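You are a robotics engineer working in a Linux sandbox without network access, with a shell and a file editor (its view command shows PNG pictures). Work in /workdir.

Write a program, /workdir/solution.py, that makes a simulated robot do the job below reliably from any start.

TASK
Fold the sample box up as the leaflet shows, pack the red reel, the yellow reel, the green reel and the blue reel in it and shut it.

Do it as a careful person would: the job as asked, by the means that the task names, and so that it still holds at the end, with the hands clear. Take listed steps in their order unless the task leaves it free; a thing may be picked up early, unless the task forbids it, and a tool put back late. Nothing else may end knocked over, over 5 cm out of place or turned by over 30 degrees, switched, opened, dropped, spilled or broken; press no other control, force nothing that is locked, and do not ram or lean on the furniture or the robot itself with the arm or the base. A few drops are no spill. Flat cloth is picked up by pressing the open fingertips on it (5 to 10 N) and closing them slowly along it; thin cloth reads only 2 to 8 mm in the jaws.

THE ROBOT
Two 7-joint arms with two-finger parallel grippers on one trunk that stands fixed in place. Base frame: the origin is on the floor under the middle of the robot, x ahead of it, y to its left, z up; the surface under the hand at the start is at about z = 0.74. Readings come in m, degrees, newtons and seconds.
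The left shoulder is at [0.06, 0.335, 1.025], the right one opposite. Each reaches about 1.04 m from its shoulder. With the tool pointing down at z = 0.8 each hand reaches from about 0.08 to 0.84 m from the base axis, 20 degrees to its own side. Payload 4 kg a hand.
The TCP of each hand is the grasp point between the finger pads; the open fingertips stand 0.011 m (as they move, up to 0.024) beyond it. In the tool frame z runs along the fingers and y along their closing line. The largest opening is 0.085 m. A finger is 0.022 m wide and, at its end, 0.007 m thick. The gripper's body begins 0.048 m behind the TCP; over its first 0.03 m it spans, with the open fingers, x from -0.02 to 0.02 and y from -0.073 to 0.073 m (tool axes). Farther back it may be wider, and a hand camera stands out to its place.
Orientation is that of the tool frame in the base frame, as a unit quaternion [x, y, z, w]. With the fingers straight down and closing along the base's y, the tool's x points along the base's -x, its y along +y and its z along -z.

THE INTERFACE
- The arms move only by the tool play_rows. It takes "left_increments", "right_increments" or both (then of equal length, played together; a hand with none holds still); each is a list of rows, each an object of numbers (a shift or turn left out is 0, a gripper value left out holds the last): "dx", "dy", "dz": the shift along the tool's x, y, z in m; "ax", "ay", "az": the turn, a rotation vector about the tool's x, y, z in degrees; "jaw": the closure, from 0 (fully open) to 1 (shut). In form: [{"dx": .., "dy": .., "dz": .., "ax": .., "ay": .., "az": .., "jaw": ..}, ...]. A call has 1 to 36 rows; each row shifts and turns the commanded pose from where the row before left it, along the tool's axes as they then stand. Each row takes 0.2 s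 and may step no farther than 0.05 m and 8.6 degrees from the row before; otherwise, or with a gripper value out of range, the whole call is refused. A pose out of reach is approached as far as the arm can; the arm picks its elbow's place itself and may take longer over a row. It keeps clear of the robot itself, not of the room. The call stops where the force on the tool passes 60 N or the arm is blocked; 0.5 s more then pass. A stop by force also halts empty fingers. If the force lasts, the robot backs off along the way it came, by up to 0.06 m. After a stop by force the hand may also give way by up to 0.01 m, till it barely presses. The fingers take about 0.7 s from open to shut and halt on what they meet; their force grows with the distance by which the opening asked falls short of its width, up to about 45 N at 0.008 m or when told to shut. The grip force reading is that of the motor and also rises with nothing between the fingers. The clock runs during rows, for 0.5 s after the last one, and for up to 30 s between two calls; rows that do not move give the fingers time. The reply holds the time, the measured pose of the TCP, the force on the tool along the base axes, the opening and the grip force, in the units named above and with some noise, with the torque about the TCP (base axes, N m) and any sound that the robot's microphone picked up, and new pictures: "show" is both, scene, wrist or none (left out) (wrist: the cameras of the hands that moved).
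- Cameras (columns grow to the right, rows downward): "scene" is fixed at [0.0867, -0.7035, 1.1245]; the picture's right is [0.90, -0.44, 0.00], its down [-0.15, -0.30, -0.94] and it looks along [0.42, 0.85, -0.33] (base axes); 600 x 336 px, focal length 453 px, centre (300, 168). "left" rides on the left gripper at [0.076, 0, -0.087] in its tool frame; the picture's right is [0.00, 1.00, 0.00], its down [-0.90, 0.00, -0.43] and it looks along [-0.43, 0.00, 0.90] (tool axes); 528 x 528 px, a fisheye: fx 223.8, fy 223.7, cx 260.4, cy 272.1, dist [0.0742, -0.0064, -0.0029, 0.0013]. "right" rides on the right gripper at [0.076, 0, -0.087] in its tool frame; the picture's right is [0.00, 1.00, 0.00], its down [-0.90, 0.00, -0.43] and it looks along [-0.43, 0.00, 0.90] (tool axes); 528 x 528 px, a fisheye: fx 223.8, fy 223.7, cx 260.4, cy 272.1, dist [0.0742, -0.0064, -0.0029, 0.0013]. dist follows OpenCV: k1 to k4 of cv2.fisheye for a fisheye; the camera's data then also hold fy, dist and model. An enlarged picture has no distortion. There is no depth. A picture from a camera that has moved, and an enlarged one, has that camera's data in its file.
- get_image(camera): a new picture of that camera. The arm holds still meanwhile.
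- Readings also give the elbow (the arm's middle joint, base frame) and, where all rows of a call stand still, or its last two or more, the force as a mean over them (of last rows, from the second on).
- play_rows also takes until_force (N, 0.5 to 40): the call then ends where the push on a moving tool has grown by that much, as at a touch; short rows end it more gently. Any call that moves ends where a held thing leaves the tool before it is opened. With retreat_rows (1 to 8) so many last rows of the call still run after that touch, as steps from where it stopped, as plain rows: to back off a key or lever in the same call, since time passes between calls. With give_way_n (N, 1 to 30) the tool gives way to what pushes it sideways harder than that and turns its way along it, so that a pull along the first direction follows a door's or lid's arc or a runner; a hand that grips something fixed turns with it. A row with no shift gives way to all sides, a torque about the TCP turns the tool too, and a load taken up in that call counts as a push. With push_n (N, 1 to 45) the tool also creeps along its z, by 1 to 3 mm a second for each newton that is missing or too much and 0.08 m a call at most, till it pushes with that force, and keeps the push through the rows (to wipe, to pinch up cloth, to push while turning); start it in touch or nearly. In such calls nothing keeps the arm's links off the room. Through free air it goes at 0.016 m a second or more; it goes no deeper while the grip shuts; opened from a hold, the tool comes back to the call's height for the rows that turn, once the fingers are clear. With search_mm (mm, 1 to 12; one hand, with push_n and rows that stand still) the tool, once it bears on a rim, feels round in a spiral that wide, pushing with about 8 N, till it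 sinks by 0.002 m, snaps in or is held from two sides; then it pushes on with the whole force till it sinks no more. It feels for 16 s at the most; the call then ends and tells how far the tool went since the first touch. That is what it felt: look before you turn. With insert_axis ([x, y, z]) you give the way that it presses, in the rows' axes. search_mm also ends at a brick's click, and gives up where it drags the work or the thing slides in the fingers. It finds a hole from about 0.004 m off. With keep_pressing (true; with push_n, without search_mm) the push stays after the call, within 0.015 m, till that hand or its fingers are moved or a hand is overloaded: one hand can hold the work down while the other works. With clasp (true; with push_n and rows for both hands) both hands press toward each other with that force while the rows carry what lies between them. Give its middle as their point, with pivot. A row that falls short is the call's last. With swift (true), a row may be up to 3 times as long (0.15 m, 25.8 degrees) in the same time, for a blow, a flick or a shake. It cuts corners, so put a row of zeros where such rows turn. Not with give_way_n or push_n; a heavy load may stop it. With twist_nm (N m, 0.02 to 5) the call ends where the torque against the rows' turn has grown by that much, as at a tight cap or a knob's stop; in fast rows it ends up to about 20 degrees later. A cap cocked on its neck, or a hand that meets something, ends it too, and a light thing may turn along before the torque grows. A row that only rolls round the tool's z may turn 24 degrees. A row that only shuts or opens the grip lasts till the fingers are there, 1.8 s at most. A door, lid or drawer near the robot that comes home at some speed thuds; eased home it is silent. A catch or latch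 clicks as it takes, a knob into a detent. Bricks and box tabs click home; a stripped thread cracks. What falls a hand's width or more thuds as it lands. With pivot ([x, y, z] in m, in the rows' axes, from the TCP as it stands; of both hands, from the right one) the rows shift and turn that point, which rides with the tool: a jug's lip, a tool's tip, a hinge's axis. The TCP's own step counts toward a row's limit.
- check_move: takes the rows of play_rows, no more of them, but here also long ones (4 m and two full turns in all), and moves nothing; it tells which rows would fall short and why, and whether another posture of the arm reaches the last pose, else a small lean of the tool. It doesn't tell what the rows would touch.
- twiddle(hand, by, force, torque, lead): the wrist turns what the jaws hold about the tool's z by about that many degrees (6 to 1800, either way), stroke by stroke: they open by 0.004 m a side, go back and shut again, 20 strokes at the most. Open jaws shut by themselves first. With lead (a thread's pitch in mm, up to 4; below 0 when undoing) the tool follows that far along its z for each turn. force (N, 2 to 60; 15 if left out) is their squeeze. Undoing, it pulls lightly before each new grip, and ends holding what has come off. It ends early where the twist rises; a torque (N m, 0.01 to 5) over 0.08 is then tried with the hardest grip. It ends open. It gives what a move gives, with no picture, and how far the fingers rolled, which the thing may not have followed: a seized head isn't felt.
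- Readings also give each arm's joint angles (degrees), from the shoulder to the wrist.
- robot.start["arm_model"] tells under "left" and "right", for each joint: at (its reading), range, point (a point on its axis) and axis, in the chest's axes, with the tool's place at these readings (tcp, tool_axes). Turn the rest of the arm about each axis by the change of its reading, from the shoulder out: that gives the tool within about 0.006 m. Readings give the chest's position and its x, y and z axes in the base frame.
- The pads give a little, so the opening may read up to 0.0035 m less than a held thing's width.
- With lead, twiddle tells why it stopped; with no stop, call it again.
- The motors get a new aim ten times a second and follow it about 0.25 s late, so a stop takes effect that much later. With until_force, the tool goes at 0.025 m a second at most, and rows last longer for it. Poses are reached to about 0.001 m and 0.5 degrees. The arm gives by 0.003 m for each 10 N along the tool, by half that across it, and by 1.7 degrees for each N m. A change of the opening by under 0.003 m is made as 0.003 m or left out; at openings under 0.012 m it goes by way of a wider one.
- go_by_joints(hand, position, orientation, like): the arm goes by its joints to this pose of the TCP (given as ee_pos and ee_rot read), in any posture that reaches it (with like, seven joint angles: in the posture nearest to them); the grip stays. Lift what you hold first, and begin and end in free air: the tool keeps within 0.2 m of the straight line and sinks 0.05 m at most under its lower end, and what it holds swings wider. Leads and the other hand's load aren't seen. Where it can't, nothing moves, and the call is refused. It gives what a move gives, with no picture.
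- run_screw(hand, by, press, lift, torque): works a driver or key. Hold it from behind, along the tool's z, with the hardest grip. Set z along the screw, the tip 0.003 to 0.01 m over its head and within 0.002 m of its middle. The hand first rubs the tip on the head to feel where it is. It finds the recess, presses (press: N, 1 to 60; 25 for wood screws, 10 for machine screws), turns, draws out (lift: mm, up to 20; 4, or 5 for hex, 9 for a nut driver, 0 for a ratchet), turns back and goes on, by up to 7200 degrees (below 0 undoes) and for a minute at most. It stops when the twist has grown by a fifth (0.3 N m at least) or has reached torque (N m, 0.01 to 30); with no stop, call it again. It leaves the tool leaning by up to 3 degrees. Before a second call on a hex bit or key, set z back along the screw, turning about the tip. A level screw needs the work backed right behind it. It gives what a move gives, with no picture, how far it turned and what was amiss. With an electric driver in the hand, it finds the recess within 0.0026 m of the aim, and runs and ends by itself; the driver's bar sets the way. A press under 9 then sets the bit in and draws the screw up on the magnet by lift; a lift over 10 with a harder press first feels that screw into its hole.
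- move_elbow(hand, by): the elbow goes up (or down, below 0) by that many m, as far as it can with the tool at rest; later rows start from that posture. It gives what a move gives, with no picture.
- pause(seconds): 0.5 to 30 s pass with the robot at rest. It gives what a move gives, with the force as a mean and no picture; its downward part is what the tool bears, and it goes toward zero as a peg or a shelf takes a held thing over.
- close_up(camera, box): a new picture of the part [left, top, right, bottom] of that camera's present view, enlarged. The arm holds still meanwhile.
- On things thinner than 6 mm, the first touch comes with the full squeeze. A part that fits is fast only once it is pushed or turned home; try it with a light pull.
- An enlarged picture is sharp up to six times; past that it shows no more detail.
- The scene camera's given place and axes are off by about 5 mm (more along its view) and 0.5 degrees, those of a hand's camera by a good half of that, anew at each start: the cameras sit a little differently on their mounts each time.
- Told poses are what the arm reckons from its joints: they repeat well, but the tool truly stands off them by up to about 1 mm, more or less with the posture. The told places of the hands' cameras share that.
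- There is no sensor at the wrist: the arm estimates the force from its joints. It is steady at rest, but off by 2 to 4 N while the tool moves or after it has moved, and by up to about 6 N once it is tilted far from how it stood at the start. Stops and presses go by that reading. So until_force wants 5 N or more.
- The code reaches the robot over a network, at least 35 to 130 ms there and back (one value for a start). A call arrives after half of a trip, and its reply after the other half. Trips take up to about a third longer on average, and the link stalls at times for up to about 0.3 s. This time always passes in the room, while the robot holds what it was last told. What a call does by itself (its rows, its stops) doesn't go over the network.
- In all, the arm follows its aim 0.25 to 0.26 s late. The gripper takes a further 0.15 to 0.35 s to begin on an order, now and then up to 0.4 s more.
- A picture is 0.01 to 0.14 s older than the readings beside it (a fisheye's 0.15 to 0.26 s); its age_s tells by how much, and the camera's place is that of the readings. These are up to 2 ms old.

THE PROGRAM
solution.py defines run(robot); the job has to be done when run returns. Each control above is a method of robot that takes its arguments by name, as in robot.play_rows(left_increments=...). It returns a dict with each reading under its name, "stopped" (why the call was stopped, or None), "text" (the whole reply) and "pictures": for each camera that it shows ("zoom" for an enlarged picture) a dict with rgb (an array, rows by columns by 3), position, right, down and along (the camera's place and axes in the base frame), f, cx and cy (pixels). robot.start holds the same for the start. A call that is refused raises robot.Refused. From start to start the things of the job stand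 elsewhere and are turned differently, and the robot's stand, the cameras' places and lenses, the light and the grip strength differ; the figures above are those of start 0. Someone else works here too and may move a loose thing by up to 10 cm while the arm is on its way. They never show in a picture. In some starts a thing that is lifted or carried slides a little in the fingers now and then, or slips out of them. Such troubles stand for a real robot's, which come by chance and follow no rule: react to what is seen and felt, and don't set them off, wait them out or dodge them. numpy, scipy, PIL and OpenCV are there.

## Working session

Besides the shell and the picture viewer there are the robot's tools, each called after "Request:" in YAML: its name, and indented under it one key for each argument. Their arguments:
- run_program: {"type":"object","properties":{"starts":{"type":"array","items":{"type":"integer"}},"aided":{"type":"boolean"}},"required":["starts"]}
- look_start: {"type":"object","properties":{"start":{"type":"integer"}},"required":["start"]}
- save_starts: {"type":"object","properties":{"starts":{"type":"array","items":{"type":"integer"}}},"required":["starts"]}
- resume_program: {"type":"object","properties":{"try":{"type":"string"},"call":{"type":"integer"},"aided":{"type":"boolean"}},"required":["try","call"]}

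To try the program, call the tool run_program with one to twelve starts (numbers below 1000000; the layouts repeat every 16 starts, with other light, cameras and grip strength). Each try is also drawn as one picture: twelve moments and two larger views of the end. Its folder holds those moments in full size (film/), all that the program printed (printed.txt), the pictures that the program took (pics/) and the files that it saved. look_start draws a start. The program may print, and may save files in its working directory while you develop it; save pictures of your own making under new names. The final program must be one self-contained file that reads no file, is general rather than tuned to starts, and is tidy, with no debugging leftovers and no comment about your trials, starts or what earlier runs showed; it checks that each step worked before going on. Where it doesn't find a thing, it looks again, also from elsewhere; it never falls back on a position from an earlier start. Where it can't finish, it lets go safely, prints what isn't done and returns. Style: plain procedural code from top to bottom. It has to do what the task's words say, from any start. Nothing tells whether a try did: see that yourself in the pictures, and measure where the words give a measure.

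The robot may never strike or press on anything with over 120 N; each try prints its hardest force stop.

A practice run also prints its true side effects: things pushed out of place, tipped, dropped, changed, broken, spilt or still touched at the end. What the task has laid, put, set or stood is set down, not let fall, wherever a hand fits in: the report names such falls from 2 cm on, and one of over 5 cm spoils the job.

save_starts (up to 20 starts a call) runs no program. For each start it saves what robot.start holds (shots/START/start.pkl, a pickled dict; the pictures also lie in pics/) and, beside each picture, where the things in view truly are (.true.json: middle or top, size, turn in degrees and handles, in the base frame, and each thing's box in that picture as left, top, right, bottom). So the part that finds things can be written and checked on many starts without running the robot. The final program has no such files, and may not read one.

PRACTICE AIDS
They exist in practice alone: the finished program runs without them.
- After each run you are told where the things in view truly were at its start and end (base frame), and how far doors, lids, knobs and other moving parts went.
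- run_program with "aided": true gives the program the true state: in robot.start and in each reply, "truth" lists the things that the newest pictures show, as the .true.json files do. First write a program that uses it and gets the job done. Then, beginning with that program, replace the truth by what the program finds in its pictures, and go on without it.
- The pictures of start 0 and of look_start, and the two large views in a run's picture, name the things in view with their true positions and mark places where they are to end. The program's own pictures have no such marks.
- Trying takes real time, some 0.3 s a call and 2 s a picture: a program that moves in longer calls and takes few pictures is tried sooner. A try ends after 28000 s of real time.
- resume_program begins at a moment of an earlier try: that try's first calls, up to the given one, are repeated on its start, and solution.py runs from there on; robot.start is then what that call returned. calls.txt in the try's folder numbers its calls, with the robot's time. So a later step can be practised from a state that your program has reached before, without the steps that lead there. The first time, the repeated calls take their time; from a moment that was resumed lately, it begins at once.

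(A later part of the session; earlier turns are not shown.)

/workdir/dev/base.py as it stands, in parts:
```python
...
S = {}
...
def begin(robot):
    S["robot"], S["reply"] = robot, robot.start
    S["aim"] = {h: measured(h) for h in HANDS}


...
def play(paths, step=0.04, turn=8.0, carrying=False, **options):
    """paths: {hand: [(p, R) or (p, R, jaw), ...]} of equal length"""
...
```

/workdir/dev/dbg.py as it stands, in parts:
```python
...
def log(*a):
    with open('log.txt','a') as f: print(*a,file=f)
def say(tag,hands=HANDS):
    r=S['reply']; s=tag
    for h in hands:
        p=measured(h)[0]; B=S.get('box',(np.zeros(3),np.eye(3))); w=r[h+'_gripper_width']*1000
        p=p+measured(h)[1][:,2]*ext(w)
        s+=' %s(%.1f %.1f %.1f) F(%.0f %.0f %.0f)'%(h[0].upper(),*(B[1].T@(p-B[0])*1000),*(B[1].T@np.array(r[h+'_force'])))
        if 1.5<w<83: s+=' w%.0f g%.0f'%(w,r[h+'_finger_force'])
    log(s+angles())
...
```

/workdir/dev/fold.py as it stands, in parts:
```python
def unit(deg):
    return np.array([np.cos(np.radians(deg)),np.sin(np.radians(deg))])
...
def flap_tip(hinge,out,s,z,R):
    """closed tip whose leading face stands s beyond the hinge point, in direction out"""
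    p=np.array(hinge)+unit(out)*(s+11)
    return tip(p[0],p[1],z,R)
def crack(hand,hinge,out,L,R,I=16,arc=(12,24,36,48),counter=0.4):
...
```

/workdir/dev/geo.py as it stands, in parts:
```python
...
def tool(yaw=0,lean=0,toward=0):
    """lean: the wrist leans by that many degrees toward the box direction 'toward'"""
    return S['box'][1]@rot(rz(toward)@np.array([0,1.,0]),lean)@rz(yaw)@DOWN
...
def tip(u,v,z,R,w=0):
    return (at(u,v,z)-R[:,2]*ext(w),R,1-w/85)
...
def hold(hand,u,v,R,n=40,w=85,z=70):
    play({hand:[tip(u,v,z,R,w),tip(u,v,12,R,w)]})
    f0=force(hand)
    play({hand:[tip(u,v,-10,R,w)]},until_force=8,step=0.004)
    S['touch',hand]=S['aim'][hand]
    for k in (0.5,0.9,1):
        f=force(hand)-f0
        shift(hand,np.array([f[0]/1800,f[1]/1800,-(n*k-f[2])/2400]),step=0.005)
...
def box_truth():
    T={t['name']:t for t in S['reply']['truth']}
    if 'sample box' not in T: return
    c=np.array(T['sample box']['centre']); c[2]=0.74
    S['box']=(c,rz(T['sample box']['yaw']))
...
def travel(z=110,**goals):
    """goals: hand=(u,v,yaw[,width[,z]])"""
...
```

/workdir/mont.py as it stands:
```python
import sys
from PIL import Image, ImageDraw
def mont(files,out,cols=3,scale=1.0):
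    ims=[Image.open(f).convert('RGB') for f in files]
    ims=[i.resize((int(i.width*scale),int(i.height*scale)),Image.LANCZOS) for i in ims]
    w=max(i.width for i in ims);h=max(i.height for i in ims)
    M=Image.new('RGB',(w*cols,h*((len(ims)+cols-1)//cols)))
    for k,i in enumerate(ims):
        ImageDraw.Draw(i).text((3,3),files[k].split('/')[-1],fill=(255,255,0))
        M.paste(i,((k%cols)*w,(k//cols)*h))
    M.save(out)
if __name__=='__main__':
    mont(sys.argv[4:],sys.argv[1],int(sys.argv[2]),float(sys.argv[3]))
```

```bash
cd /workdir; ./lg | head -22; echo; cat runs/025_start7/log.txt | tail -32; grep -n "" runs/030_start7/calls.txt | sed -n '1,3p'
```

```text
hold L(-45.1 -0.5 3.8) F(-0 3 41) box(0.371, 0.014, 0.741, -8.0, 0)
crack I16 L(-45.2 -0.5 3.7) F(-8 3 43) R(129.9 -1.0 36.1) F(13 -3 7) RS=48
 rel RS=20
fold178 R(72.1 1.0 19.8) F(4 -4 28) RS=146 RFE=-23 RBE=-23
 rel RS=95 RFE=-43 RBE=-43
hold R(44.9 -0.8 3.3) F(-2 -2 40)
crack I16 L(-133.5 3.1 28.8) F(-25 4 12) R(47.5 -1.2 3.1) F(8 0 34) LS=37 box(0.374, 0.015, 0.741, -8.0, 0)
 rel LS=13
fold178 L(-67.3 0.3 17.5) F(-10 6 39) LS=151 LFE=-38 LBE=-38
 rel LS=96 LFE=-45 LBE=-45
ear149 L(-54.9 65.8 13.6) F(1 2 2) LS=89 LBE=159 box(0.379, 0.01, 0.741, -9.0, 0)
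 rel LBE=94
ear149 L(-55.2 -64.7 13.8) F(0 -0 2) LFE=158
 rel LFE=94
upright L(-96.5 0.5 37.5) F(-1 2 0)
 rel box(0.378, 0.012, 0.741, -9.0, 0)
   #t116 ['stopped in row 3 (right hand): the held thing left the tool; the commanded pose is now the measured one']
hold L(-44.0 0.7 3.7) F(-2 4 43) box(0.376, 0.012, 0.741, -9.0, 0)
ear149 R(54.5 65.2 14.2) F(-1 1 1) RS=89 RBE=146
 rel RS=88 RBE=86
ear149 R(54.7 -65.6 14.2) F(0 -2 3) RS=89 RFE=146
 rel RS=88 RFE=86

 rel LS=87 LFE=-13 LBE=-13 box(0.373, 0.015, 0.741, -8.0, 0)
ear149 L(-55.3 65.9 18.3) F(0 3 2) LS=84 LBE=150
 rel LS=82 LBE=89
ear149 L(-55.0 -64.8 17.9) F(1 -0 2) LS=85 LFE=145
 rel LS=81 LFE=86
hold L(-44.3 1.0 3.6) F(-4 1 43)
ear149 R(54.6 65.4 18.3) F(-2 -0 2) RBE=143
 rel RS=82 RBE=84 box(0.373, 0.015, 0.741, -9.0, 0)
ear149 R(54.6 -65.7 17.8) F(-1 -0 2) RS=84 RFE=144 box(0.373, 0.015, 0.741, -8.0, 0)
 rel RS=82 RFE=86
CALL 155.2
hold L(0.2 45.8 4.0) F(-2 3 43) box(0.372, 0.015, 0.741, -9.0, 0)
crack I13 L(0.1 45.8 3.8) F(-5 12 47) R(-0.8 -191.8 33.3) F(2 -11 2) WT=23 IW=18
 rel WT=6 IW=4
up R(-0.6 -90.3 73.9) F(0 -5 1) RFE=101 LFE=99 FW=92 WT=17 IW=10
rel R(0.2 -183.3 74.1) F(0 -0 2) RFE=86 LFE=86 FW=52 WT=8 IW=4
a90 R(-0.2 -102.7 87.0) F(-0 -1 1) RFE=88 LFE=88 FW=84 WT=10
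roll60 R(-0.0 -80.4 84.0) F(-2 -3 -0) RFE=98 LFE=97 FW=92 WT=17 IW=11
roll45 R(-0.2 -71.3 78.9) F(-2 -4 3) RFE=107 LFE=106 WT=24 IW=16
roll30 R(-0.1 -63.4 71.0) F(0 -5 6) RFE=110 LFE=109 FW=93 WT=39
roll15 R(0.0 -56.0 62.1) F(-0 -3 5) RFE=112 LFE=111 WT=56
roll0 R(0.0 -54.0 57.2) F(-2 -9 17) RFE=114 WT=54 IW=27
open R(0.7 -74.7 55.2) F(-0 1 8) w55 g2 LS=83 RFE=112 WT=58
d1 R(0.8 -69.9 48.5) F(-0 1 10) w49 g3 RS=86 LS=86 RFE=110 LFE=109 FW=91 WT=63 IW=31
d2 R(0.8 -74.5 36.8) F(-0 -1 4) w45 g1 RS=89 LS=89 RFE=91 LFE=91 WT=81 IW=34
d3 R(0.5 -75.9 29.1) F(-0 1 4) w37 g1 FW=89 WT=94
d4 R(-0.0 -79.3 21.0) F(-1 2 6) w28 g1 WT=97 IW=48
d5 R(0.1 -82.6 15.2) F(-2 2 9) w22 g7 IW=63
d6 R(0.2 -83.5 15.1) F(-4 4 18) w20 g32 WT=89 IW=74
d7 R(0.2 -84.0 15.1) F(-3 3 19) w19 g45 WT=86 IW=78
rel R(-0.3 -88.5 79.5) F(0 -2 1) w24 g0 WT=77 IW=102
end
1:1 5.4 s play_rows
2:2 6.8 s play_rows
3:3 8.2 s play_rows
```

```bash
cd /workdir; cat > dev/e5.py <<'EOF'

def astride(v,z,w,lean,u=0):
    """outer fingertip's inner face at (v,z)"""
    c,s=unit(lean)
    return tip(u,v+w/2*c,z+w/2*s,tool(-180,lean,270),w)
def go(tag,*pts,**k):
    play({'right':list(pts)},**k); say(tag,['right'])
def raise_front():
    hold('left',0,20,tool(270,18,90),42); say('hold',['left'])
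    L=101.5; R=tool(-90)
    crack('right',(0,-91.5),270,L,R,13,(7,14,21))
    T=lambda s,z: flap_tip((0,-91.5),270,s,z,R)
    path=[T(L+4,0.5),T(L-5,0.3)]
    for a in (15,25,35,45,60,75,88):
        c,s=unit(a)
        path.append(T((L-5)*c+1.5*s,min((L-3)*s-6,70)))
    go('up',*path)
    E=lambda v,z: T(-91.5-v,z)
    for f in (0,20,40,60,75,90):
        c,s=unit(f); r=np.interp(f,[0,90],[20,15])
        go('roll%d'%f,E(-91.5+r*s-1.5*c+2,49.7+r*c+1.5*s-4*s))
    go('crease',E(-77,41))
    for a in (75,60,45,35):
        c,s=unit(a)
        go('back%d'%a,E(-91.5-48.2*c+14,1.5+48.2*s-8+np.interp(a,[35,90],[4,0])))
    go('rel',E(-117,42),E(-122,50),E(-135,65),E(-150,80),E(-150,105))
    log('CALL',S['reply']['t'])
def roll_in():
    travel(right=(0,-165,-180,85,105))
    go('pre',astride(-165,60,85,32),astride(-150,25,85,32))
    go('raise',astride(-130,25,85,32),astride(-110,32,85,32))
    go('raise2',astride(-93,38,85,32))
    for z,w,lean in ((38,52,32),(38,45,20),(36,44,8),(30,40,0),(22,34,0),(14,30,0)):
        go('fold',*[astride(-93,z,w,lean)]*2)
    for k in range(3):
        go('pinch',*[astride(-93,14+4*k+j,max(4,30-8*k-2*j),0) for j in range(1,5)])
    go('pinch',*[astride(-90,26+j,4,0) for j in range(1,5)])
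    go('ease',astride(-93,28,12,0),astride(-93,28,12,0),astride(-93,28,12,0))
    go('down',astride(-93,22,12,0),astride(-93,22,12,0))
    S['robot'].pause(seconds=8); say('dwell',['right'])
    go('open',*[astride(-98,22,22,0)]*4,astride(-98,70,22,0))
    S['robot'].pause(seconds=8); say('end',['right'])
def run(robot):
    begin(robot); box_truth(); raise_front(); roll_in()
EOF
./mk base dbg geo fold e5
```

```text
(no output)
```

Request:
resume_program:
  try: "030_start7"
  call: 53
  aided: true

```text
start 7: the program ran to its end; ended at 256 s after 42 calls; force stops 0; side effects: sample box is still touched; picture: runs/031_start7/film.png
truly, at the start (base frame, m): sample box middle [0.371, 0.014, 0.741], turned -8.0 degrees; red reel middle [0.618, 0.178, 0.751], turned 93.0 degrees; sample box inside top [0.372, 0.016, 0.743], turned -8.0 degrees; yellow reel middle [0.621, 0.096, 0.751], turned -72.0 degrees; green reel middle [0.604, -0.005, 0.751], turned 173.0 degrees; blue reel middle [0.554, -0.167, 0.751], turned -87.0 degrees; sample box right lid wing middle [0.502, 0.227, 0.741], turned to 0.0 degrees (shut 90.0, open 0.0); sample box right back ear middle [0.497, 0.113, 0.741], turned to 0.0 degrees (shut 90.0, open 0.0); sample box lid middle [0.402, 0.238, 0.741], turned to 0.0 degrees (shut 90.0, open 0.0); sample box back wall middle [0.387, 0.129, 0.741], turned to -0.0 degrees (shut 90.0, open 0.0); sample box lid flap middle [0.417, 0.343, 0.741], turned to 0.0 degrees (shut 90.0, open 0.0); sample box right side middle [0.481, -0.001, 0.741], turned to 0.0 degrees (shut 90.0, open 0.0); sample box left lid wing middle [0.303, 0.255, 0.741], turned to 0.0 degrees (shut 90.0, open 0.0); sample box left back ear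 middle [0.278, 0.143, 0.741], turned to 0.0 degrees (shut 90.0, open 0.0); sample box right front ear middle [0.465, -0.118, 0.741], turned to -0.0 degrees (shut 90.0, open 0.0); alcohol bottle middle [0.325, -0.345, 0.783], turned -90.0 degrees
truly, at the end (base frame, m): sample box middle [0.372, -0.016, 0.741], turned -11.0 degrees; red reel middle [0.618, 0.178, 0.751], turned 93.0 degrees; sample box inside top [0.372, -0.014, 0.743], turned -11.0 degrees; yellow reel middle [0.621, 0.096, 0.751], turned -72.0 degrees; green reel middle [0.604, -0.005, 0.751], turned 173.0 degrees; blue reel middle [0.554, -0.167, 0.751], turned -87.0 degrees; sample box inner wall middle [0.353, -0.117, 0.802], turned to 20.9 degrees (shut 90.0, open 0.0); sample box back wall middle [0.393, 0.098, 0.741], turned to 0.0 degrees (shut 90.0, open 0.0); sample box left back ear middle [0.33, 0.08, 0.765], turned to 93.4 degrees (shut 90.0, open 0.0); sample box right back ear middle [0.446, 0.062, 0.765], turned to 86.1 degrees (shut 90.0, open 0.0); sample box wall top middle [0.349, -0.134, 0.782], turned to 63.2 degrees (shut 90.0, open 0.0); sample box front wall middle [0.352, -0.121, 0.76], turned to 50.8 degrees (shut 90.0, open 0.0); sample box right front ear middle [0.411, -0.114, 0.765], turned to 88.5 degrees (shut 90.0, open 0.0); sample box left front ear middle [0.3, -0.092, 0.765], turned to 89.4 degrees (shut 90.0, open 0.0); sample box left side middle [0.287, 0.0, 0.766], turned to 91.6 degrees (shut 90.0, open 0.0); sample box right side middle [0.456, -0.032, 0.766], turned to 91.6 degrees (shut 90.0, open 0.0)
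truly, parts that move: sample box right lid wing turns from 90 (shut) to 0 (open) degrees: 0 at the start, 0 to 0.1 on the way, 0.1 at the end; sample box right back ear turns from 90 (shut) to 0 (open) degrees: 0 at the start, -75.7 to 145.8 on the way, 86.1 at the end; sample box lid turns from 90 (shut) to 0 (open) degrees: 0 at the start, -0.2 to 0 on the way, -0.2 at the end; sample box back wall turns from 90 (shut) to 0 (open) degrees: -0 at the start, -0 to 0.3 on the way, 0 at the end; sample box lid flap turns from 90 (shut) to 0 (open) degrees: 0 at the start, 0 to 0 on the way, 0 at the end; sample box right side turns from 90 (shut) to 0 (open) degrees: 0 at the start, 0 to 159.9 on the way, 91.6 at the end; sample box left lid wing turns from 90 (shut) to 0 (open) degrees: 0 at the start, 0 to 0 on the way, 0 at the end; sample box left back ear turns from 90 (shut) to 0 (open) degrees: 0 at the start, -78.9 to 158.8 on the way, 93.4 at the end
```

```bash
cd /workdir; ./lg
```

```text
hold L(-0.6 19.3 5.6) F(-1 0 42) RS=92 LS=87 RFE=86 LFE=94 RBE=86 LBE=94 box(0.376, 0.011, 0.741, -9.0, 0)
crack I13 L(-0.7 19.3 5.5) F(-3 9 44) R(-0.7 -190.5 34.2) F(2 -10 4) WT=24 IW=20
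 rel WT=7 IW=5
up R(-0.8 -107.8 70.6) F(-0 -4 2) RFE=88 FW=49 WT=66 IW=19
roll0 R(-0.8 -102.6 70.7) F(-1 -4 3) FW=52
roll20 R(-0.8 -95.6 66.7) F(-0 -2 4) FW=56 WT=74
roll40 R(-0.9 -90.6 62.6) F(-1 -2 4) FW=58 WT=80
roll60 R(-0.8 -87.0 56.4) F(0 -3 5) WT=90 IW=17
roll75 R(-0.5 -85.7 52.3) F(1 -3 7) LS=89 WT=95
roll90 R(-0.5 -85.6 51.9) F(-0 -4 14)
crease R(-0.6 -85.2 51.3) F(-3 -4 26) RFE=90 LFE=98 WT=92 IW=21
back75 R(1.0 -92.2 50.7) F(-1 7 20) RFE=88 LFE=95 IW=19
back60 R(1.2 -113.5 43.6) F(0 -3 15) LS=91 LFE=88 FW=33 WT=108 IW=14
back45 R(0.1 -122.1 32.4) F(2 -1 6) FW=15 WT=120
back35 R(-0.7 -127.5 26.2) F(1 -0 6) RFE=86 FW=4 WT=123
rel R(-0.8 -160.7 105.4) F(-0 -1 0) FW=24 WT=63 IW=8
CALL 205.3
pre R(-0.3 -113.5 47.7) F(-1 2 -1)
raise R(-0.4 -80.8 60.5) F(-2 -14 18) RFE=88 FW=54 WT=106 IW=5
raise2 R(-0.6 -58.0 63.4) F(-2 -5 8) RFE=90 LFE=90 FW=90 WT=71
fold R(-0.3 -72.7 54.1) F(-0 -5 4) w54 g3 RFE=93 LFE=93 WT=66
fold R(-0.4 -75.7 48.7) F(-3 -10 8) w46 g5 RFE=99 LFE=100 WT=76 IW=8
fold R(-0.2 -75.6 45.1) F(-3 -11 14) w47 g7 RFE=107 LFE=108 WT=87
   #t219 ['stopped in row 2 (right hand): the held thing left the tool; the commanded pose is now the measured one']
fold R(1.5 -70.9 34.7) F(0 -1 13) w42 g2 RFE=90 LFE=93 FW=88 WT=97 IW=22
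fold R(1.2 -72.2 23.1) F(-1 2 8) w37 g0 LFE=90 IW=34 box(0.376, 0.005, 0.741, -9.0, 0)
fold R(1.3 -72.3 19.0) F(-1 4 13) w33 g3 IW=40
pinch R(1.1 -77.7 18.9) F(-0 5 5) w30 g29 IW=42 box(0.375, 0.0, 0.741, -10.0, 0)
   #t226 ['stopped in row 4 (right hand): the held thing left the tool; the commanded pose is now the measured one']
pinch R(-0.2 -86.4 22.2) F(0 2 3) w30 g29 box(0.374, -0.006, 0.741, -10.0, 0)
pinch R(-0.7 -90.8 25.5) F(0 2 2) w30 g30 IW=36 box(0.373, -0.012, 0.741, -10.0, 0)
pinch R(-0.5 -88.6 29.0) F(0 0 1) w30 g29 IW=30
ease R(-0.1 -88.5 27.4) F(0 0 2) w30 g29
down R(-0.5 -88.1 21.9) F(-0 -0 4) w30 g30 IW=37
dwell R(-0.5 -88.1 21.9) F(-0 -0 4) w30 g30
open R(0.4 -87.9 69.5) F(-1 1 1) w30 g30 FW=51 WT=63 IW=21 box(0.372, -0.016, 0.741, -11.0, 0)
end R(0.4 -87.9 69.5) F(-1 1 1) w30 g30
```

```bash
cd /workdir; ls runs/031_start7/film runs/031_start7/pics | head -40; tail -22 runs/031_start7/calls.txt | tr '\n' ';'
```

```text
runs/031_start7/film:
00_0s.png
01_16s.png
02_36s.png
03_62s.png
04_80s.png
05_105s.png
06_120s.png
07_148s.png
08_172s.png
09_202s.png
10_226s.png
11_256s.png
74 205.3 s play_rows;75 209.1 s play_rows;76 211.5 s play_rows;77 212.5 s play_rows;78 213.3 s play_rows;79 214.2 s play_rows;80 215.4 s play_rows;81 217.1 s play_rows;82 219.1 s play_rows;83 219.9 s play_rows;84 221.4 s play_rows;85 222.9 s play_rows;86 224.3 s play_rows;87 226.0 s play_rows;88 226.8 s play_rows;89 228.2 s play_rows;90 229.6 s play_rows;91 230.8 s play_rows;92 231.8 s play_rows;93 240.3 s pause;94 246.9 s play_rows;95 255.5 s pause;ls: cannot access 'runs/031_start7/pics': No such file or directory
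```

View /workdir/runs/031_start7/film.png

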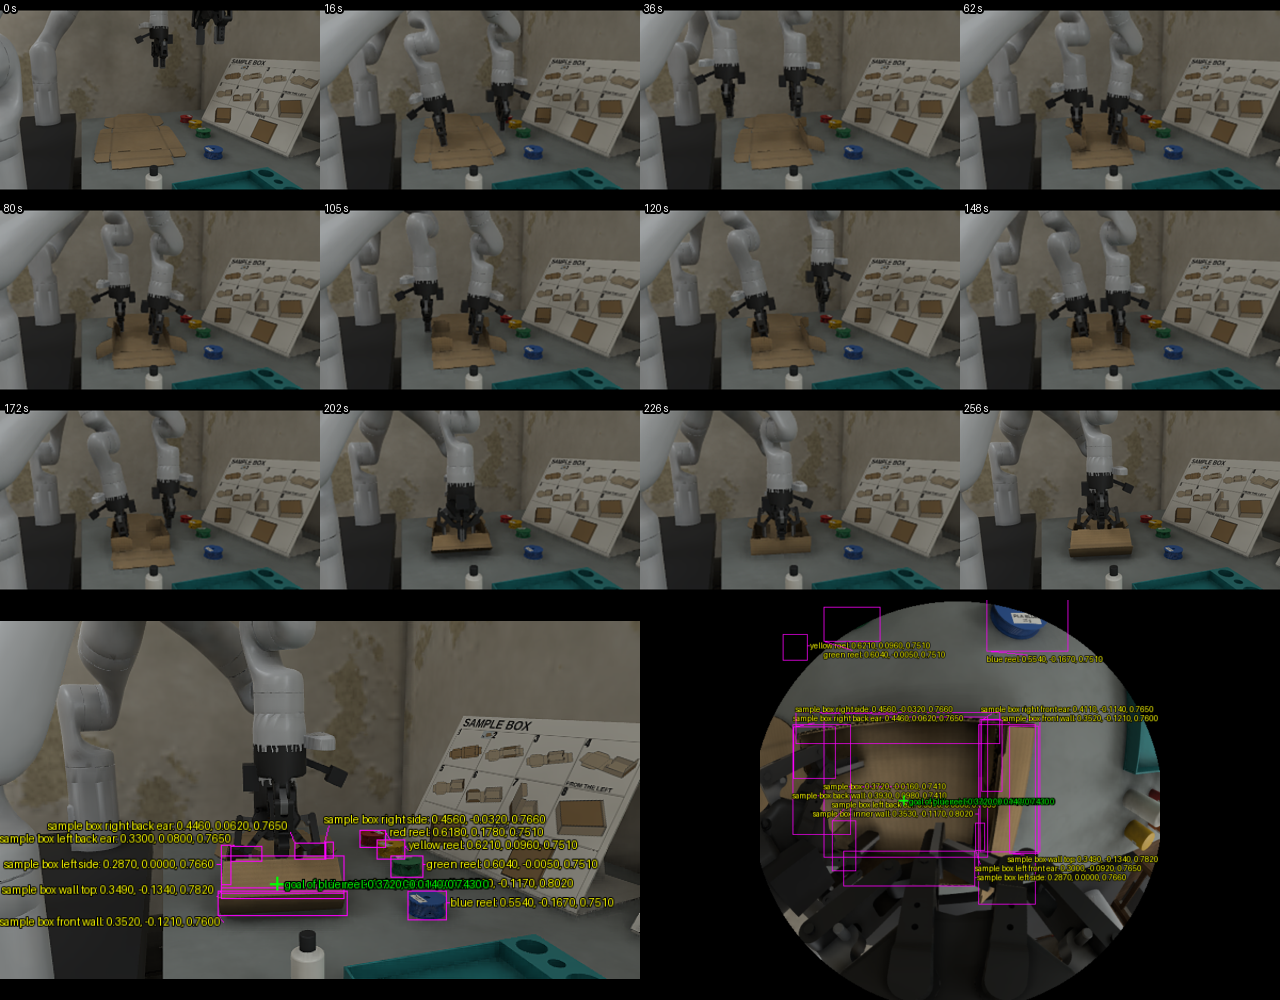

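```bash
cd /workdir; cat > dev/x.py <<'EOF'

def run(robot):
    begin(robot); box_truth()
    p,R=S['aim']['right']
    play({'right':[(p+[0,0,0.08],R)]})
    travel(right=(0,-185,-90,30,140))
    r=robot.get_image(camera='right'); r=robot.close_up(camera='scene',box=[150,80,370,230])
    for j in (0.3,0.0,1.0,0.5):
        p,R=S['aim']['right']
        go('jaw',*[(p,R,j)]*5)
    r=robot.close_up(camera='scene',box=[150,80,370,230])
EOF
./mk base dbg geo fold e5 x
```

```text
(no output)
```

Request:
resume_program:
  try: "031_start7"
  call: 95
  aided: true

```text
start 7: the program ran to its end; ended at 269 s after 9 calls; force stops 0; side effects: sample box is still touched; picture: runs/032_start7/film.png
truly, at the start (base frame, m): sample box middle [0.371, 0.014, 0.741], turned -8.0 degrees; red reel middle [0.618, 0.178, 0.751], turned 93.0 degrees; sample box inside top [0.372, 0.016, 0.743], turned -8.0 degrees; yellow reel middle [0.621, 0.096, 0.751], turned -72.0 degrees; green reel middle [0.604, -0.005, 0.751], turned 173.0 degrees; blue reel middle [0.554, -0.167, 0.751], turned -87.0 degrees; sample box right lid wing middle [0.502, 0.227, 0.741], turned to 0.0 degrees (shut 90.0, open 0.0); sample box right back ear middle [0.497, 0.113, 0.741], turned to 0.0 degrees (shut 90.0, open 0.0); sample box lid middle [0.402, 0.238, 0.741], turned to 0.0 degrees (shut 90.0, open 0.0); sample box back wall middle [0.387, 0.129, 0.741], turned to -0.0 degrees (shut 90.0, open 0.0); sample box lid flap middle [0.417, 0.343, 0.741], turned to 0.0 degrees (shut 90.0, open 0.0); sample box right side middle [0.481, -0.001, 0.741], turned to 0.0 degrees (shut 90.0, open 0.0); sample box left lid wing middle [0.303, 0.255, 0.741], turned to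 0.0 degrees (shut 90.0, open 0.0); sample box left back ear middle [0.278, 0.143, 0.741], turned to 0.0 degrees (shut 90.0, open 0.0); sample box right front ear middle [0.465, -0.118, 0.741], turned to -0.0 degrees (shut 90.0, open 0.0); alcohol bottle middle [0.325, -0.345, 0.783], turned -90.0 degrees
truly, at the end (base frame, m): sample box middle [0.372, -0.016, 0.741], turned -11.0 degrees; red reel middle [0.618, 0.178, 0.751], turned 93.0 degrees; sample box inside top [0.372, -0.014, 0.743], turned -11.0 degrees; yellow reel middle [0.621, 0.096, 0.751], turned -72.0 degrees; green reel middle [0.604, -0.005, 0.751], turned 173.0 degrees; blue reel middle [0.554, -0.167, 0.751], turned -87.0 degrees; sample box back wall middle [0.393, 0.098, 0.741], turned to 0.0 degrees (shut 90.0, open 0.0); sample box left back ear middle [0.33, 0.08, 0.765], turned to 93.4 degrees (shut 90.0, open 0.0); sample box right back ear middle [0.446, 0.062, 0.765], turned to 86.1 degrees (shut 90.0, open 0.0); sample box left side middle [0.287, 0.0, 0.766], turned to 91.6 degrees (shut 90.0, open 0.0); sample box right side middle [0.456, -0.032, 0.766], turned to 91.6 degrees (shut 90.0, open 0.0); sample box inner wall middle [0.353, -0.117, 0.802], turned to 20.8 degrees (shut 90.0, open 0.0); sample box wall top middle [0.349, -0.134, 0.782], turned to 63.1 degrees (shut 90.0, open 0.0); sample box left front ear middle [0.3, -0.092, 0.765], turned to 89.4 degrees (shut 90.0, open 0.0); sample box right front ear middle [0.411, -0.114, 0.765], turned to 88.5 degrees (shut 90.0, open 0.0); sample box front wall middle [0.352, -0.121, 0.76], turned to 50.8 degrees (shut 90.0, open 0.0)
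truly, parts that move: sample box right lid wing turns from 90 (shut) to 0 (open) degrees: 0 at the start, 0 to 0 on the way, 0 at the end; sample box right back ear turns from 90 (shut) to 0 (open) degrees: 0 at the start, 0 to 86.5 on the way, 86.1 at the end; sample box lid turns from 90 (shut) to 0 (open) degrees: 0 at the start, 0 to 0 on the way, 0 at the end; sample box back wall turns from 90 (shut) to 0 (open) degrees: -0 at the start, -0 to 0.3 on the way, 0 at the end; sample box lid flap turns from 90 (shut) to 0 (open) degrees: 0 at the start, 0 to 0 on the way, 0 at the end; sample box right side turns from 90 (shut) to 0 (open) degrees: 0 at the start, 0 to 91.9 on the way, 91.6 at the end; sample box left lid wing turns from 90 (shut) to 0 (open) degrees: 0 at the start, 0 to 0 on the way, 0 at the end; sample box left back ear turns from 90 (shut) to 0 (open) degrees: 0 at the start, 0 to 93.7 on the way, 93.4 at the end
```

```bash
cd /workdir; ./lg; ls runs/032_start7/pics; python mont.py pics/m.png 3 1 runs/032_start7/pics/*.png
```

```text
jaw R(0.0 -185.3 144.8) F(0 1 1) w60 g0 RS=92 LS=92 RFE=88 LFE=89 RBE=86 LBE=93 FW=51 WT=63 IW=21 box(0.372, -0.016, 0.741, -11.0, 0)
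jaw R(0.0 -185.3 152.4) F(0 0 1)
jaw R(-0.0 -185.3 139.4) F(0 0 1)
jaw R(-0.0 -185.3 141.6) F(0 1 1) w43 g0
127_right.json
127_right.png
128_zoom.json
128_zoom.png
134_zoom.json
134_zoom.png
```

View /workdir/pics/m.png

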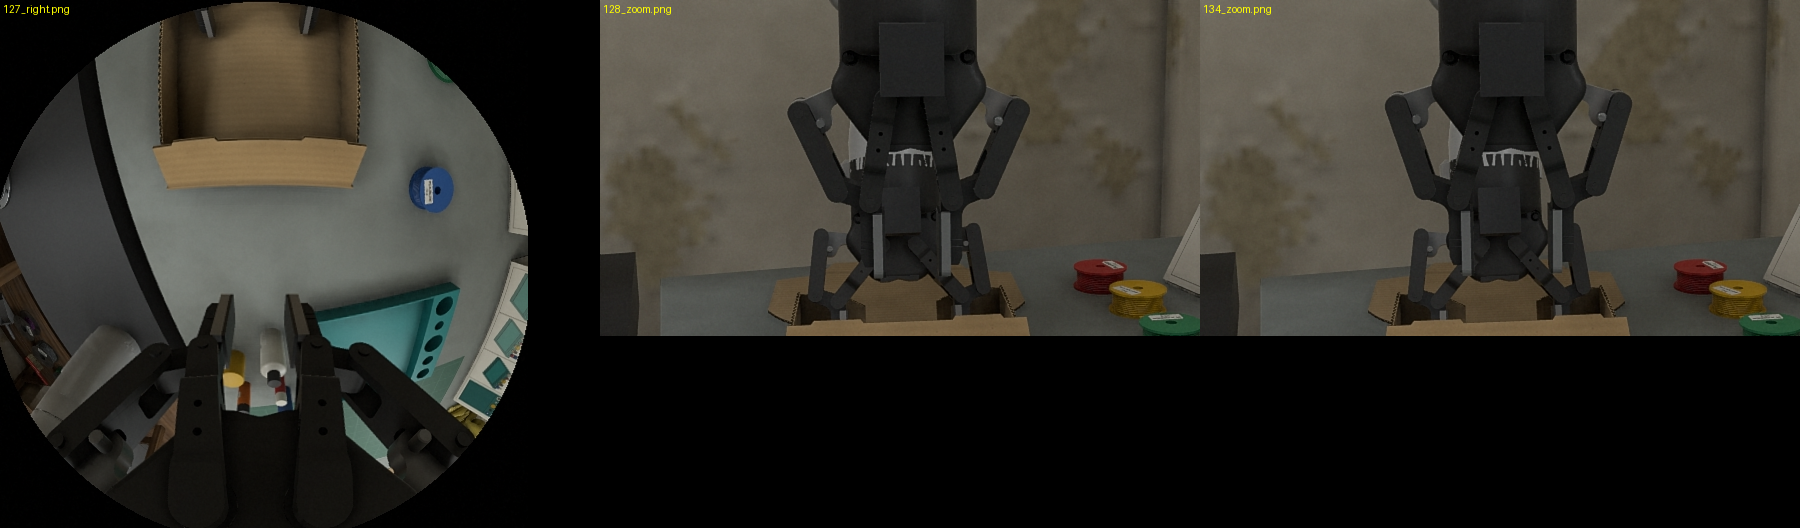

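```bash
cd /workdir
cat > dev/e6.py <<'EOF'

def go(tag,*pts,**k):
    play({'right':list(pts)},**k); say(tag,['right'])
def E(v,z):
    """leading (+v) bottom edge"""
    return tip(0,v-11,z,tool(-90))
def B(v,z):
    """trailing (-v) bottom edge"""
    return tip(0,v+11,z,tool(-90))
def raise_front():
    hold('left',0,45,tool(270,12,90),44); say('hold',['left'])
    L=101.5; R=tool(-90)
    crack('right',(0,-91.5),270,L,R,13,(7,14,21))
    path=[E(-91.5-L-4,0.5),E(-91.5-L+5,0.3)]
    for a in (15,25,35,45,55,65,75,85):
        c,s=unit(a)
        path.append(E(-91.5-(L-5)*c-1.5*s,(L-3)*s-7))
    go('up',*path)
    log('CALL',S['reply']['t'])
def roll_in():
    for f in (10,30,50,65,78):
        c,s=unit(f)
        go('roll%d'%f,E(-88+38*s-1.5*c,51+38*c+1.5*s))
    for a,r in ((0,21),(15,23),(30,26),(45,30),(58,34),(68,36)):
        c,s=unit(a)
        go('down%d'%a,B(-85+r*c+1.5*s-2*s,50-r*s+1.5*c-3*c))
    for v,z in ((-77,17),(-82,19),(-87,21),(-92,23)):
        go('push',B(v,z))
    go('seat',B(-90,12))
    S['robot'].pause(seconds=8); say('dwell',['right'])
    go('rel',B(-84,12),B(-80,12),B(-70,12),B(-60,20),B(-60,80))
    S['robot'].pause(seconds=8); say('end',['right'])
def run(robot):
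    begin(robot); box_truth(); raise_front(); roll_in()
EOF
./mk base dbg geo fold e6
```

```text
(no output)
```

Request:
resume_program:
  try: "030_start7"
  call: 53
  aided: true

```text
start 7: the program ran to its end; ended at 227 s after 28 calls; force stops 0; side effects: sample box is still touched; picture: runs/033_start7/film.png
truly, at the start (base frame, m): sample box middle [0.371, 0.014, 0.741], turned -8.0 degrees; red reel middle [0.618, 0.178, 0.751], turned 93.0 degrees; sample box inside top [0.372, 0.016, 0.743], turned -8.0 degrees; yellow reel middle [0.621, 0.096, 0.751], turned -72.0 degrees; green reel middle [0.604, -0.005, 0.751], turned 173.0 degrees; blue reel middle [0.554, -0.167, 0.751], turned -87.0 degrees; sample box right lid wing middle [0.502, 0.227, 0.741], turned to 0.0 degrees (shut 90.0, open 0.0); sample box right back ear middle [0.497, 0.113, 0.741], turned to 0.0 degrees (shut 90.0, open 0.0); sample box lid middle [0.402, 0.238, 0.741], turned to 0.0 degrees (shut 90.0, open 0.0); sample box back wall middle [0.387, 0.129, 0.741], turned to -0.0 degrees (shut 90.0, open 0.0); sample box lid flap middle [0.417, 0.343, 0.741], turned to 0.0 degrees (shut 90.0, open 0.0); sample box right side middle [0.481, -0.001, 0.741], turned to 0.0 degrees (shut 90.0, open 0.0); sample box left lid wing middle [0.303, 0.255, 0.741], turned to 0.0 degrees (shut 90.0, open 0.0); sample box left back ear middle [0.278, 0.143, 0.741], turned to 0.0 degrees (shut 90.0, open 0.0); sample box right front ear middle [0.465, -0.118, 0.741], turned to -0.0 degrees (shut 90.0, open 0.0); alcohol bottle middle [0.325, -0.345, 0.783], turned -90.0 degrees
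truly, at the end (base frame, m): sample box middle [0.376, 0.011, 0.741], turned -9.0 degrees; red reel middle [0.618, 0.178, 0.751], turned 93.0 degrees; sample box inside top [0.377, 0.013, 0.743], turned -9.0 degrees; yellow reel middle [0.621, 0.096, 0.751], turned -72.0 degrees; green reel middle [0.604, -0.005, 0.751], turned 173.0 degrees; blue reel middle [0.554, -0.167, 0.751], turned -87.0 degrees; sample box inner wall middle [0.361, -0.088, 0.8], turned to 34.4 degrees (shut 90.0, open 0.0); sample box back wall middle [0.394, 0.126, 0.742], turned to 0.6 degrees (shut 90.0, open 0.0); sample box left back ear middle [0.331, 0.106, 0.765], turned to 93.7 degrees (shut 90.0, open 0.0); sample box right back ear middle [0.449, 0.091, 0.765], turned to 86.4 degrees (shut 90.0, open 0.0); sample box wall top middle [0.358, -0.108, 0.782], turned to 56.9 degrees (shut 90.0, open 0.0); sample box left side middle [0.291, 0.025, 0.766], turned to 90.5 degrees (shut 90.0, open 0.0); sample box right side middle [0.462, -0.002, 0.766], turned to 90.8 degrees (shut 90.0, open 0.0); sample box front wall middle [0.36, -0.094, 0.76], turned to 51.5 degrees (shut 90.0, open 0.0); sample box left front ear middle [0.306, -0.068, 0.765], turned to 89.0 degrees (shut 90.0, open 0.0); sample box right front ear middle [0.419, -0.086, 0.765], turned to 87.9 degrees (shut 90.0, open 0.0)
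truly, parts that move: sample box right lid wing turns from 90 (shut) to 0 (open) degrees: 0 at the start, 0 to 0 on the way, 0 at the end; sample box right back ear turns from 90 (shut) to 0 (open) degrees: 0 at the start, 0 to 86.5 on the way, 86.4 at the end; sample box lid turns from 90 (shut) to 0 (open) degrees: 0 at the start, 0 to 0 on the way, 0 at the end; sample box back wall turns from 90 (shut) to 0 (open) degrees: -0 at the start, -0 to 0.6 on the way, 0.6 at the end; sample box lid flap turns from 90 (shut) to 0 (open) degrees: 0 at the start, 0 to 0 on the way, 0 at the end; sample box right side turns from 90 (shut) to 0 (open) degrees: 0 at the start, 0 to 91.9 on the way, 90.8 at the end; sample box left lid wing turns from 90 (shut) to 0 (open) degrees: 0 at the start, 0 to 0 on the way, 0 at the end; sample box left back ear turns from 90 (shut) to 0 (open) degrees: 0 at the start, 0 to 93.7 on the way, 93.7 at the end
```

```bash
cd /workdir; ./lg
```

```text
hold L(-0.4 43.8 4.4) F(-0 0 44) RS=92 LS=87 RFE=86 LFE=94 RBE=86 LBE=94 box(0.376, 0.011, 0.741, -9.0, 0)
crack I13 L(-0.5 43.8 4.1) F(-2 9 47) R(-1.6 -191.0 33.7) F(2 -11 5) WT=23 IW=19
 rel WT=6 IW=5
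up R(-0.6 -112.5 91.5) F(-0 -3 2) RFE=89 FW=71 WT=17 IW=13
CALL 195.1
roll10 R(-1.1 -94.4 88.7) F(-0 -3 3) FW=84
roll30 R(-0.6 -82.4 85.1) F(-1 -3 2) RFE=90 FW=91
roll50 R(-0.6 -71.7 77.2) F(-0 -3 5) WT=33 IW=18
roll65 R(-0.8 -66.2 69.3) F(-0 -2 6) WT=47
roll78 R(-0.5 -62.5 61.4) F(1 -1 5) WT=59
down0 R(-0.8 -53.4 50.5) F(-1 -2 6) WT=79 IW=15
down15 R(-0.7 -51.1 44.3) F(-0 0 5) LS=90 WT=91
down30 R(-0.9 -49.5 38.5) F(1 2 4) WT=98 IW=18
down45 R(-0.2 -49.9 31.1) F(-3 -2 11) LFE=92 IW=31
down58 R(0.4 -50.0 29.3) F(-2 0 20) IW=34
down68 R(0.8 -50.7 27.7) F(-3 4 23) IW=37
push R(0.7 -52.6 27.3) F(-1 11 18) IW=40
push R(0.9 -56.2 28.2) F(0 14 15) LFE=90 IW=46
push R(0.5 -61.1 29.1) F(0 17 13) IW=53
push R(0.4 -65.3 29.8) F(-0 19 10) FW=89 IW=61
seat R(1.2 -63.9 27.2) F(-3 11 29)
dwell R(1.2 -63.9 27.2) F(-3 11 29)
rel R(-0.9 -49.2 79.6) F(0 -0 1) RFE=88 FW=52 WT=57 IW=34
end R(-0.9 -49.2 79.6) F(0 -0 1)
```

```bash
cd /workdir; sed -i "s/tool(270,12,90),44/tool(270,25,90),44/; s/say(tag,\['right'\])/say(tag)/" dev/e6.py; ./mk base dbg geo fold e6
```

```text
(no output)
```

Request:
resume_program:
  try: "030_start7"
  call: 53
  aided: true

```text
start 7: the program ran to its end; ended at 227 s after 28 calls; force stops 0; side effects: sample box is still touched; picture: runs/034_start7/film.png
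truly, at the start (base frame, m): sample box middle [0.371, 0.014, 0.741], turned -8.0 degrees; red reel middle [0.618, 0.178, 0.751], turned 93.0 degrees; sample box inside top [0.372, 0.016, 0.743], turned -8.0 degrees; yellow reel middle [0.621, 0.096, 0.751], turned -72.0 degrees; green reel middle [0.604, -0.005, 0.751], turned 173.0 degrees; blue reel middle [0.554, -0.167, 0.751], turned -87.0 degrees; sample box right lid wing middle [0.502, 0.227, 0.741], turned to 0.0 degrees (shut 90.0, open 0.0); sample box right back ear middle [0.497, 0.113, 0.741], turned to 0.0 degrees (shut 90.0, open 0.0); sample box lid middle [0.402, 0.238, 0.741], turned to 0.0 degrees (shut 90.0, open 0.0); sample box back wall middle [0.387, 0.129, 0.741], turned to -0.0 degrees (shut 90.0, open 0.0); sample box lid flap middle [0.417, 0.343, 0.741], turned to 0.0 degrees (shut 90.0, open 0.0); sample box right side middle [0.481, -0.001, 0.741], turned to 0.0 degrees (shut 90.0, open 0.0); sample box left lid wing middle [0.303, 0.255, 0.741], turned to 0.0 degrees (shut 90.0, open 0.0); sample box left back ear middle [0.278, 0.143, 0.741], turned to 0.0 degrees (shut 90.0, open 0.0); sample box right front ear middle [0.465, -0.118, 0.741], turned to -0.0 degrees (shut 90.0, open 0.0); alcohol bottle middle [0.325, -0.345, 0.783], turned -90.0 degrees
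truly, at the end (base frame, m): sample box middle [0.376, 0.01, 0.741], turned -9.0 degrees; red reel middle [0.618, 0.178, 0.751], turned 93.0 degrees; sample box inside top [0.377, 0.012, 0.743], turned -9.0 degrees; yellow reel middle [0.621, 0.096, 0.751], turned -72.0 degrees; green reel middle [0.604, -0.005, 0.751], turned 173.0 degrees; blue reel middle [0.554, -0.167, 0.751], turned -87.0 degrees; sample box back wall middle [0.395, 0.124, 0.742], turned to 0.5 degrees (shut 90.0, open 0.0); sample box inner wall middle [0.361, -0.089, 0.8], turned to 36.2 degrees (shut 90.0, open 0.0); sample box left back ear middle [0.331, 0.105, 0.765], turned to 93.7 degrees (shut 90.0, open 0.0); sample box right back ear middle [0.449, 0.09, 0.765], turned to 86.4 degrees (shut 90.0, open 0.0); sample box wall top middle [0.358, -0.109, 0.782], turned to 55.5 degrees (shut 90.0, open 0.0); sample box right side middle [0.462, -0.003, 0.766], turned to 90.7 degrees (shut 90.0, open 0.0); sample box left side middle [0.291, 0.024, 0.766], turned to 90.6 degrees (shut 90.0, open 0.0); sample box front wall middle [0.36, -0.095, 0.76], turned to 51.4 degrees (shut 90.0, open 0.0); sample box left front ear middle [0.306, -0.069, 0.765], turned to 89.2 degrees (shut 90.0, open 0.0); sample box right front ear middle [0.419, -0.087, 0.765], turned to 87.9 degrees (shut 90.0, open 0.0)
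truly, parts that move: sample box right lid wing turns from 90 (shut) to 0 (open) degrees: 0 at the start, 0 to 0 on the way, 0 at the end; sample box right back ear turns from 90 (shut) to 0 (open) degrees: 0 at the start, 0 to 86.5 on the way, 86.4 at the end; sample box lid turns from 90 (shut) to 0 (open) degrees: 0 at the start, 0 to 0 on the way, 0 at the end; sample box back wall turns from 90 (shut) to 0 (open) degrees: -0 at the start, -0 to 0.5 on the way, 0.5 at the end; sample box lid flap turns from 90 (shut) to 0 (open) degrees: 0 at the start, 0 to 0 on the way, 0 at the end; sample box right side turns from 90 (shut) to 0 (open) degrees: 0 at the start, 0 to 91.9 on the way, 90.7 at the end; sample box left lid wing turns from 90 (shut) to 0 (open) degrees: 0 at the start, 0 to 0 on the way, 0 at the end; sample box left back ear turns from 90 (shut) to 0 (open) degrees: 0 at the start, 0 to 93.7 on the way, 93.7 at the end
```

```bash
cd /workdir; ./lg
```

```text
hold L(0.3 45.0 6.6) F(-0 -1 44) RS=92 LS=87 RFE=86 LFE=94 RBE=86 LBE=94 box(0.376, 0.011, 0.741, -9.0, 0)
crack I13 L(0.2 45.0 6.5) F(-2 8 46) R(-1.1 -191.2 33.6) F(1 -10 4) WT=24 IW=18
 rel WT=7 IW=4
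up L(0.1 45.1 6.6) F(-0 1 44) R(-1.0 -112.9 91.3) F(-0 -2 2) RFE=89 FW=70 WT=18 IW=12
CALL 195.2
roll10 L(0.1 45.1 6.6) F(-0 1 44) R(-0.6 -94.7 88.5) F(0 -2 4) FW=84
roll30 L(0.1 45.1 6.6) F(-0 1 44) R(-0.8 -82.5 85.0) F(0 -3 3) FW=91
roll50 L(0.1 45.1 6.6) F(-0 2 44) R(-0.8 -72.1 77.0) F(-0 -3 5) RFE=91 WT=33 IW=18
roll65 L(0.1 45.1 6.6) F(-0 2 44) R(-0.7 -66.0 68.9) F(-1 -2 5) WT=47
roll78 L(0.1 45.1 6.6) F(-0 2 44) R(-0.7 -62.8 61.2) F(-0 -1 5) WT=60
down0 L(0.1 45.1 6.6) F(-0 1 44) R(-0.7 -53.7 50.2) F(-0 -2 6) WT=80 IW=15
down15 L(0.1 45.2 6.6) F(-0 1 44) R(-0.4 -51.4 44.2) F(-1 -1 5) LS=90 WT=91
down30 L(0.1 45.3 6.6) F(-0 2 44) R(-0.4 -50.5 38.2) F(1 0 7) WT=98 IW=18
down45 L(0.1 45.3 6.6) F(-0 2 44) R(-0.5 -50.9 30.8) F(-0 3 8) IW=32
down58 L(0.1 45.3 6.6) F(-0 1 44) R(-0.0 -53.5 22.3) F(1 2 6) LFE=92 IW=47
down68 L(0.1 45.2 6.6) F(-0 1 44) R(-0.4 -57.8 17.4) F(1 3 6) IW=58
push L(0.1 45.2 6.6) F(-0 1 44) R(-0.6 -60.2 18.3) F(2 7 4) RFE=90 LFE=90 FW=89 IW=62
push L(0.1 45.1 6.6) F(-0 1 44) R(-0.7 -61.2 19.5) F(1 12 -1)
push L(0.2 44.9 6.6) F(-0 0 43) R(-0.8 -62.8 22.8) F(2 17 -1) WT=97
push L(0.3 44.1 6.7) F(-1 -2 44) R(-0.3 -64.6 25.2) F(-0 21 -2)
seat L(0.3 43.9 6.7) F(-0 -2 43) R(0.1 -64.0 22.9) F(-3 16 19) IW=63
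dwell R(0.1 -64.0 22.9) F(-3 16 19)
rel L(0.3 43.6 6.7) F(-1 -2 44) R(-0.8 -49.2 80.1) F(-0 -0 0) RFE=88 FW=52 WT=56 IW=36
end R(-0.8 -49.2 80.1) F(-0 -0 0)
```

```bash
cd /workdir; python - <<'EOF'
s=open('dev/e6.py').read()
a=s.index("    for a,r in ((0,21)"); b=s.index("    S['robot'].pause(seconds=8); say('dwell'")
s=s[:a]+"""    for a,r in ((0,21),(15,23),(30,26),(45,32),(55,40)):
        c,s=unit(a)
        go('down%d'%a,B(-85+r*c+1.5*s-2*s,50-r*s+1.5*c-3*c))
    go('floor',B(-61,10),B(-61,3))
    log('CALL',S['reply']['t'])
    for v,z in ((-70,3.3),(-76,3.5),(-80,4.5),(-84,6),(-88,7.5),(-92,9),(-92,11)):
        go('push',B(v,z))
    go('seat',B(-90,2))
"""+s[b:]
s=s.replace("go('rel',B(-84,12),B(-80,12),B(-70,12),","go('rel',B(-86,3)); go('rel',B(-84,3)); go('rel',B(-82,3)); go('rel',B(-80,4),B(-70,8),").replace("say(tag)","say(tag,['right'])")
s=s.replace("    for f in (10,30,50,65,78):\n        c,s=unit(f)\n        go('roll%d'%f,E(-88+38*s-1.5*c,51+38*c+1.5*s))","    go('roll',*[E(-88+38*s-1.5*c,51+38*c+1.5*s) for c,s in map(unit,(10,20,30,40,50,60,70,78))])")
open('dev/e6.py','w').write(s)
EOF
./mk base dbg geo fold e6
```

```text
(no output)
```

Request:
resume_program:
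  try: "030_start7"
  call: 53
  aided: true

```text
start 7: the program ran to its end; ended at 230 s after 30 calls; force stops 0; side effects: sample box is still touched; picture: runs/035_start7/film.png
truly, at the start (base frame, m): sample box middle [0.371, 0.014, 0.741], turned -8.0 degrees; red reel middle [0.618, 0.178, 0.751], turned 93.0 degrees; sample box inside top [0.372, 0.016, 0.743], turned -8.0 degrees; yellow reel middle [0.621, 0.096, 0.751], turned -72.0 degrees; green reel middle [0.604, -0.005, 0.751], turned 173.0 degrees; blue reel middle [0.554, -0.167, 0.751], turned -87.0 degrees; sample box right lid wing middle [0.502, 0.227, 0.741], turned to 0.0 degrees (shut 90.0, open 0.0); sample box right back ear middle [0.497, 0.113, 0.741], turned to 0.0 degrees (shut 90.0, open 0.0); sample box lid middle [0.402, 0.238, 0.741], turned to 0.0 degrees (shut 90.0, open 0.0); sample box back wall middle [0.387, 0.129, 0.741], turned to -0.0 degrees (shut 90.0, open 0.0); sample box lid flap middle [0.417, 0.343, 0.741], turned to 0.0 degrees (shut 90.0, open 0.0); sample box right side middle [0.481, -0.001, 0.741], turned to 0.0 degrees (shut 90.0, open 0.0); sample box left lid wing middle [0.303, 0.255, 0.741], turned to 0.0 degrees (shut 90.0, open 0.0); sample box left back ear middle [0.278, 0.143, 0.741], turned to 0.0 degrees (shut 90.0, open 0.0); sample box right front ear middle [0.465, -0.118, 0.741], turned to -0.0 degrees (shut 90.0, open 0.0); alcohol bottle middle [0.325, -0.345, 0.783], turned -90.0 degrees
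truly, at the end (base frame, m): sample box middle [0.377, 0.01, 0.741], turned -9.0 degrees; red reel middle [0.618, 0.178, 0.751], turned 93.0 degrees; sample box inside top [0.377, 0.011, 0.743], turned -9.0 degrees; yellow reel middle [0.621, 0.096, 0.751], turned -72.0 degrees; green reel middle [0.604, -0.005, 0.751], turned 173.0 degrees; blue reel middle [0.554, -0.167, 0.751], turned -87.0 degrees; sample box wall top middle [0.363, -0.078, 0.791], turned to 70.0 degrees (shut 90.0, open 0.0); sample box back wall middle [0.395, 0.124, 0.742], turned to 0.5 degrees (shut 90.0, open 0.0); sample box left back ear middle [0.332, 0.104, 0.765], turned to 93.7 degrees (shut 90.0, open 0.0); sample box right back ear middle [0.449, 0.089, 0.765], turned to 86.4 degrees (shut 90.0, open 0.0); sample box inner wall middle [0.364, -0.073, 0.768], turned to 106.1 degrees (shut 90.0, open 0.0); sample box front wall middle [0.362, -0.081, 0.766], turned to 89.6 degrees (shut 90.0, open 0.0); sample box left side middle [0.292, 0.023, 0.766], turned to 90.6 degrees (shut 90.0, open 0.0); sample box right side middle [0.462, -0.004, 0.766], turned to 90.7 degrees (shut 90.0, open 0.0); sample box left front ear middle [0.307, -0.069, 0.765], turned to 89.6 degrees (shut 90.0, open 0.0); sample box right front ear middle [0.419, -0.087, 0.765], turned to 89.6 degrees (shut 90.0, open 0.0)
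truly, parts that move: sample box right lid wing turns from 90 (shut) to 0 (open) degrees: 0 at the start, 0 to 0 on the way, 0 at the end; sample box right back ear turns from 90 (shut) to 0 (open) degrees: 0 at the start, 0 to 86.5 on the way, 86.4 at the end; sample box lid turns from 90 (shut) to 0 (open) degrees: 0 at the start, 0 to 0 on the way, 0 at the end; sample box back wall turns from 90 (shut) to 0 (open) degrees: -0 at the start, -0 to 0.5 on the way, 0.5 at the end; sample box lid flap turns from 90 (shut) to 0 (open) degrees: 0 at the start, 0 to 0 on the way, 0 at the end; sample box right side turns from 90 (shut) to 0 (open) degrees: 0 at the start, 0 to 91.9 on the way, 90.7 at the end; sample box left lid wing turns from 90 (shut) to 0 (open) degrees: 0 at the start, 0 to 0 on the way, 0 at the end; sample box left back ear turns from 90 (shut) to 0 (open) degrees: 0 at the start, 0 to 93.7 on the way, 93.7 at the end
```

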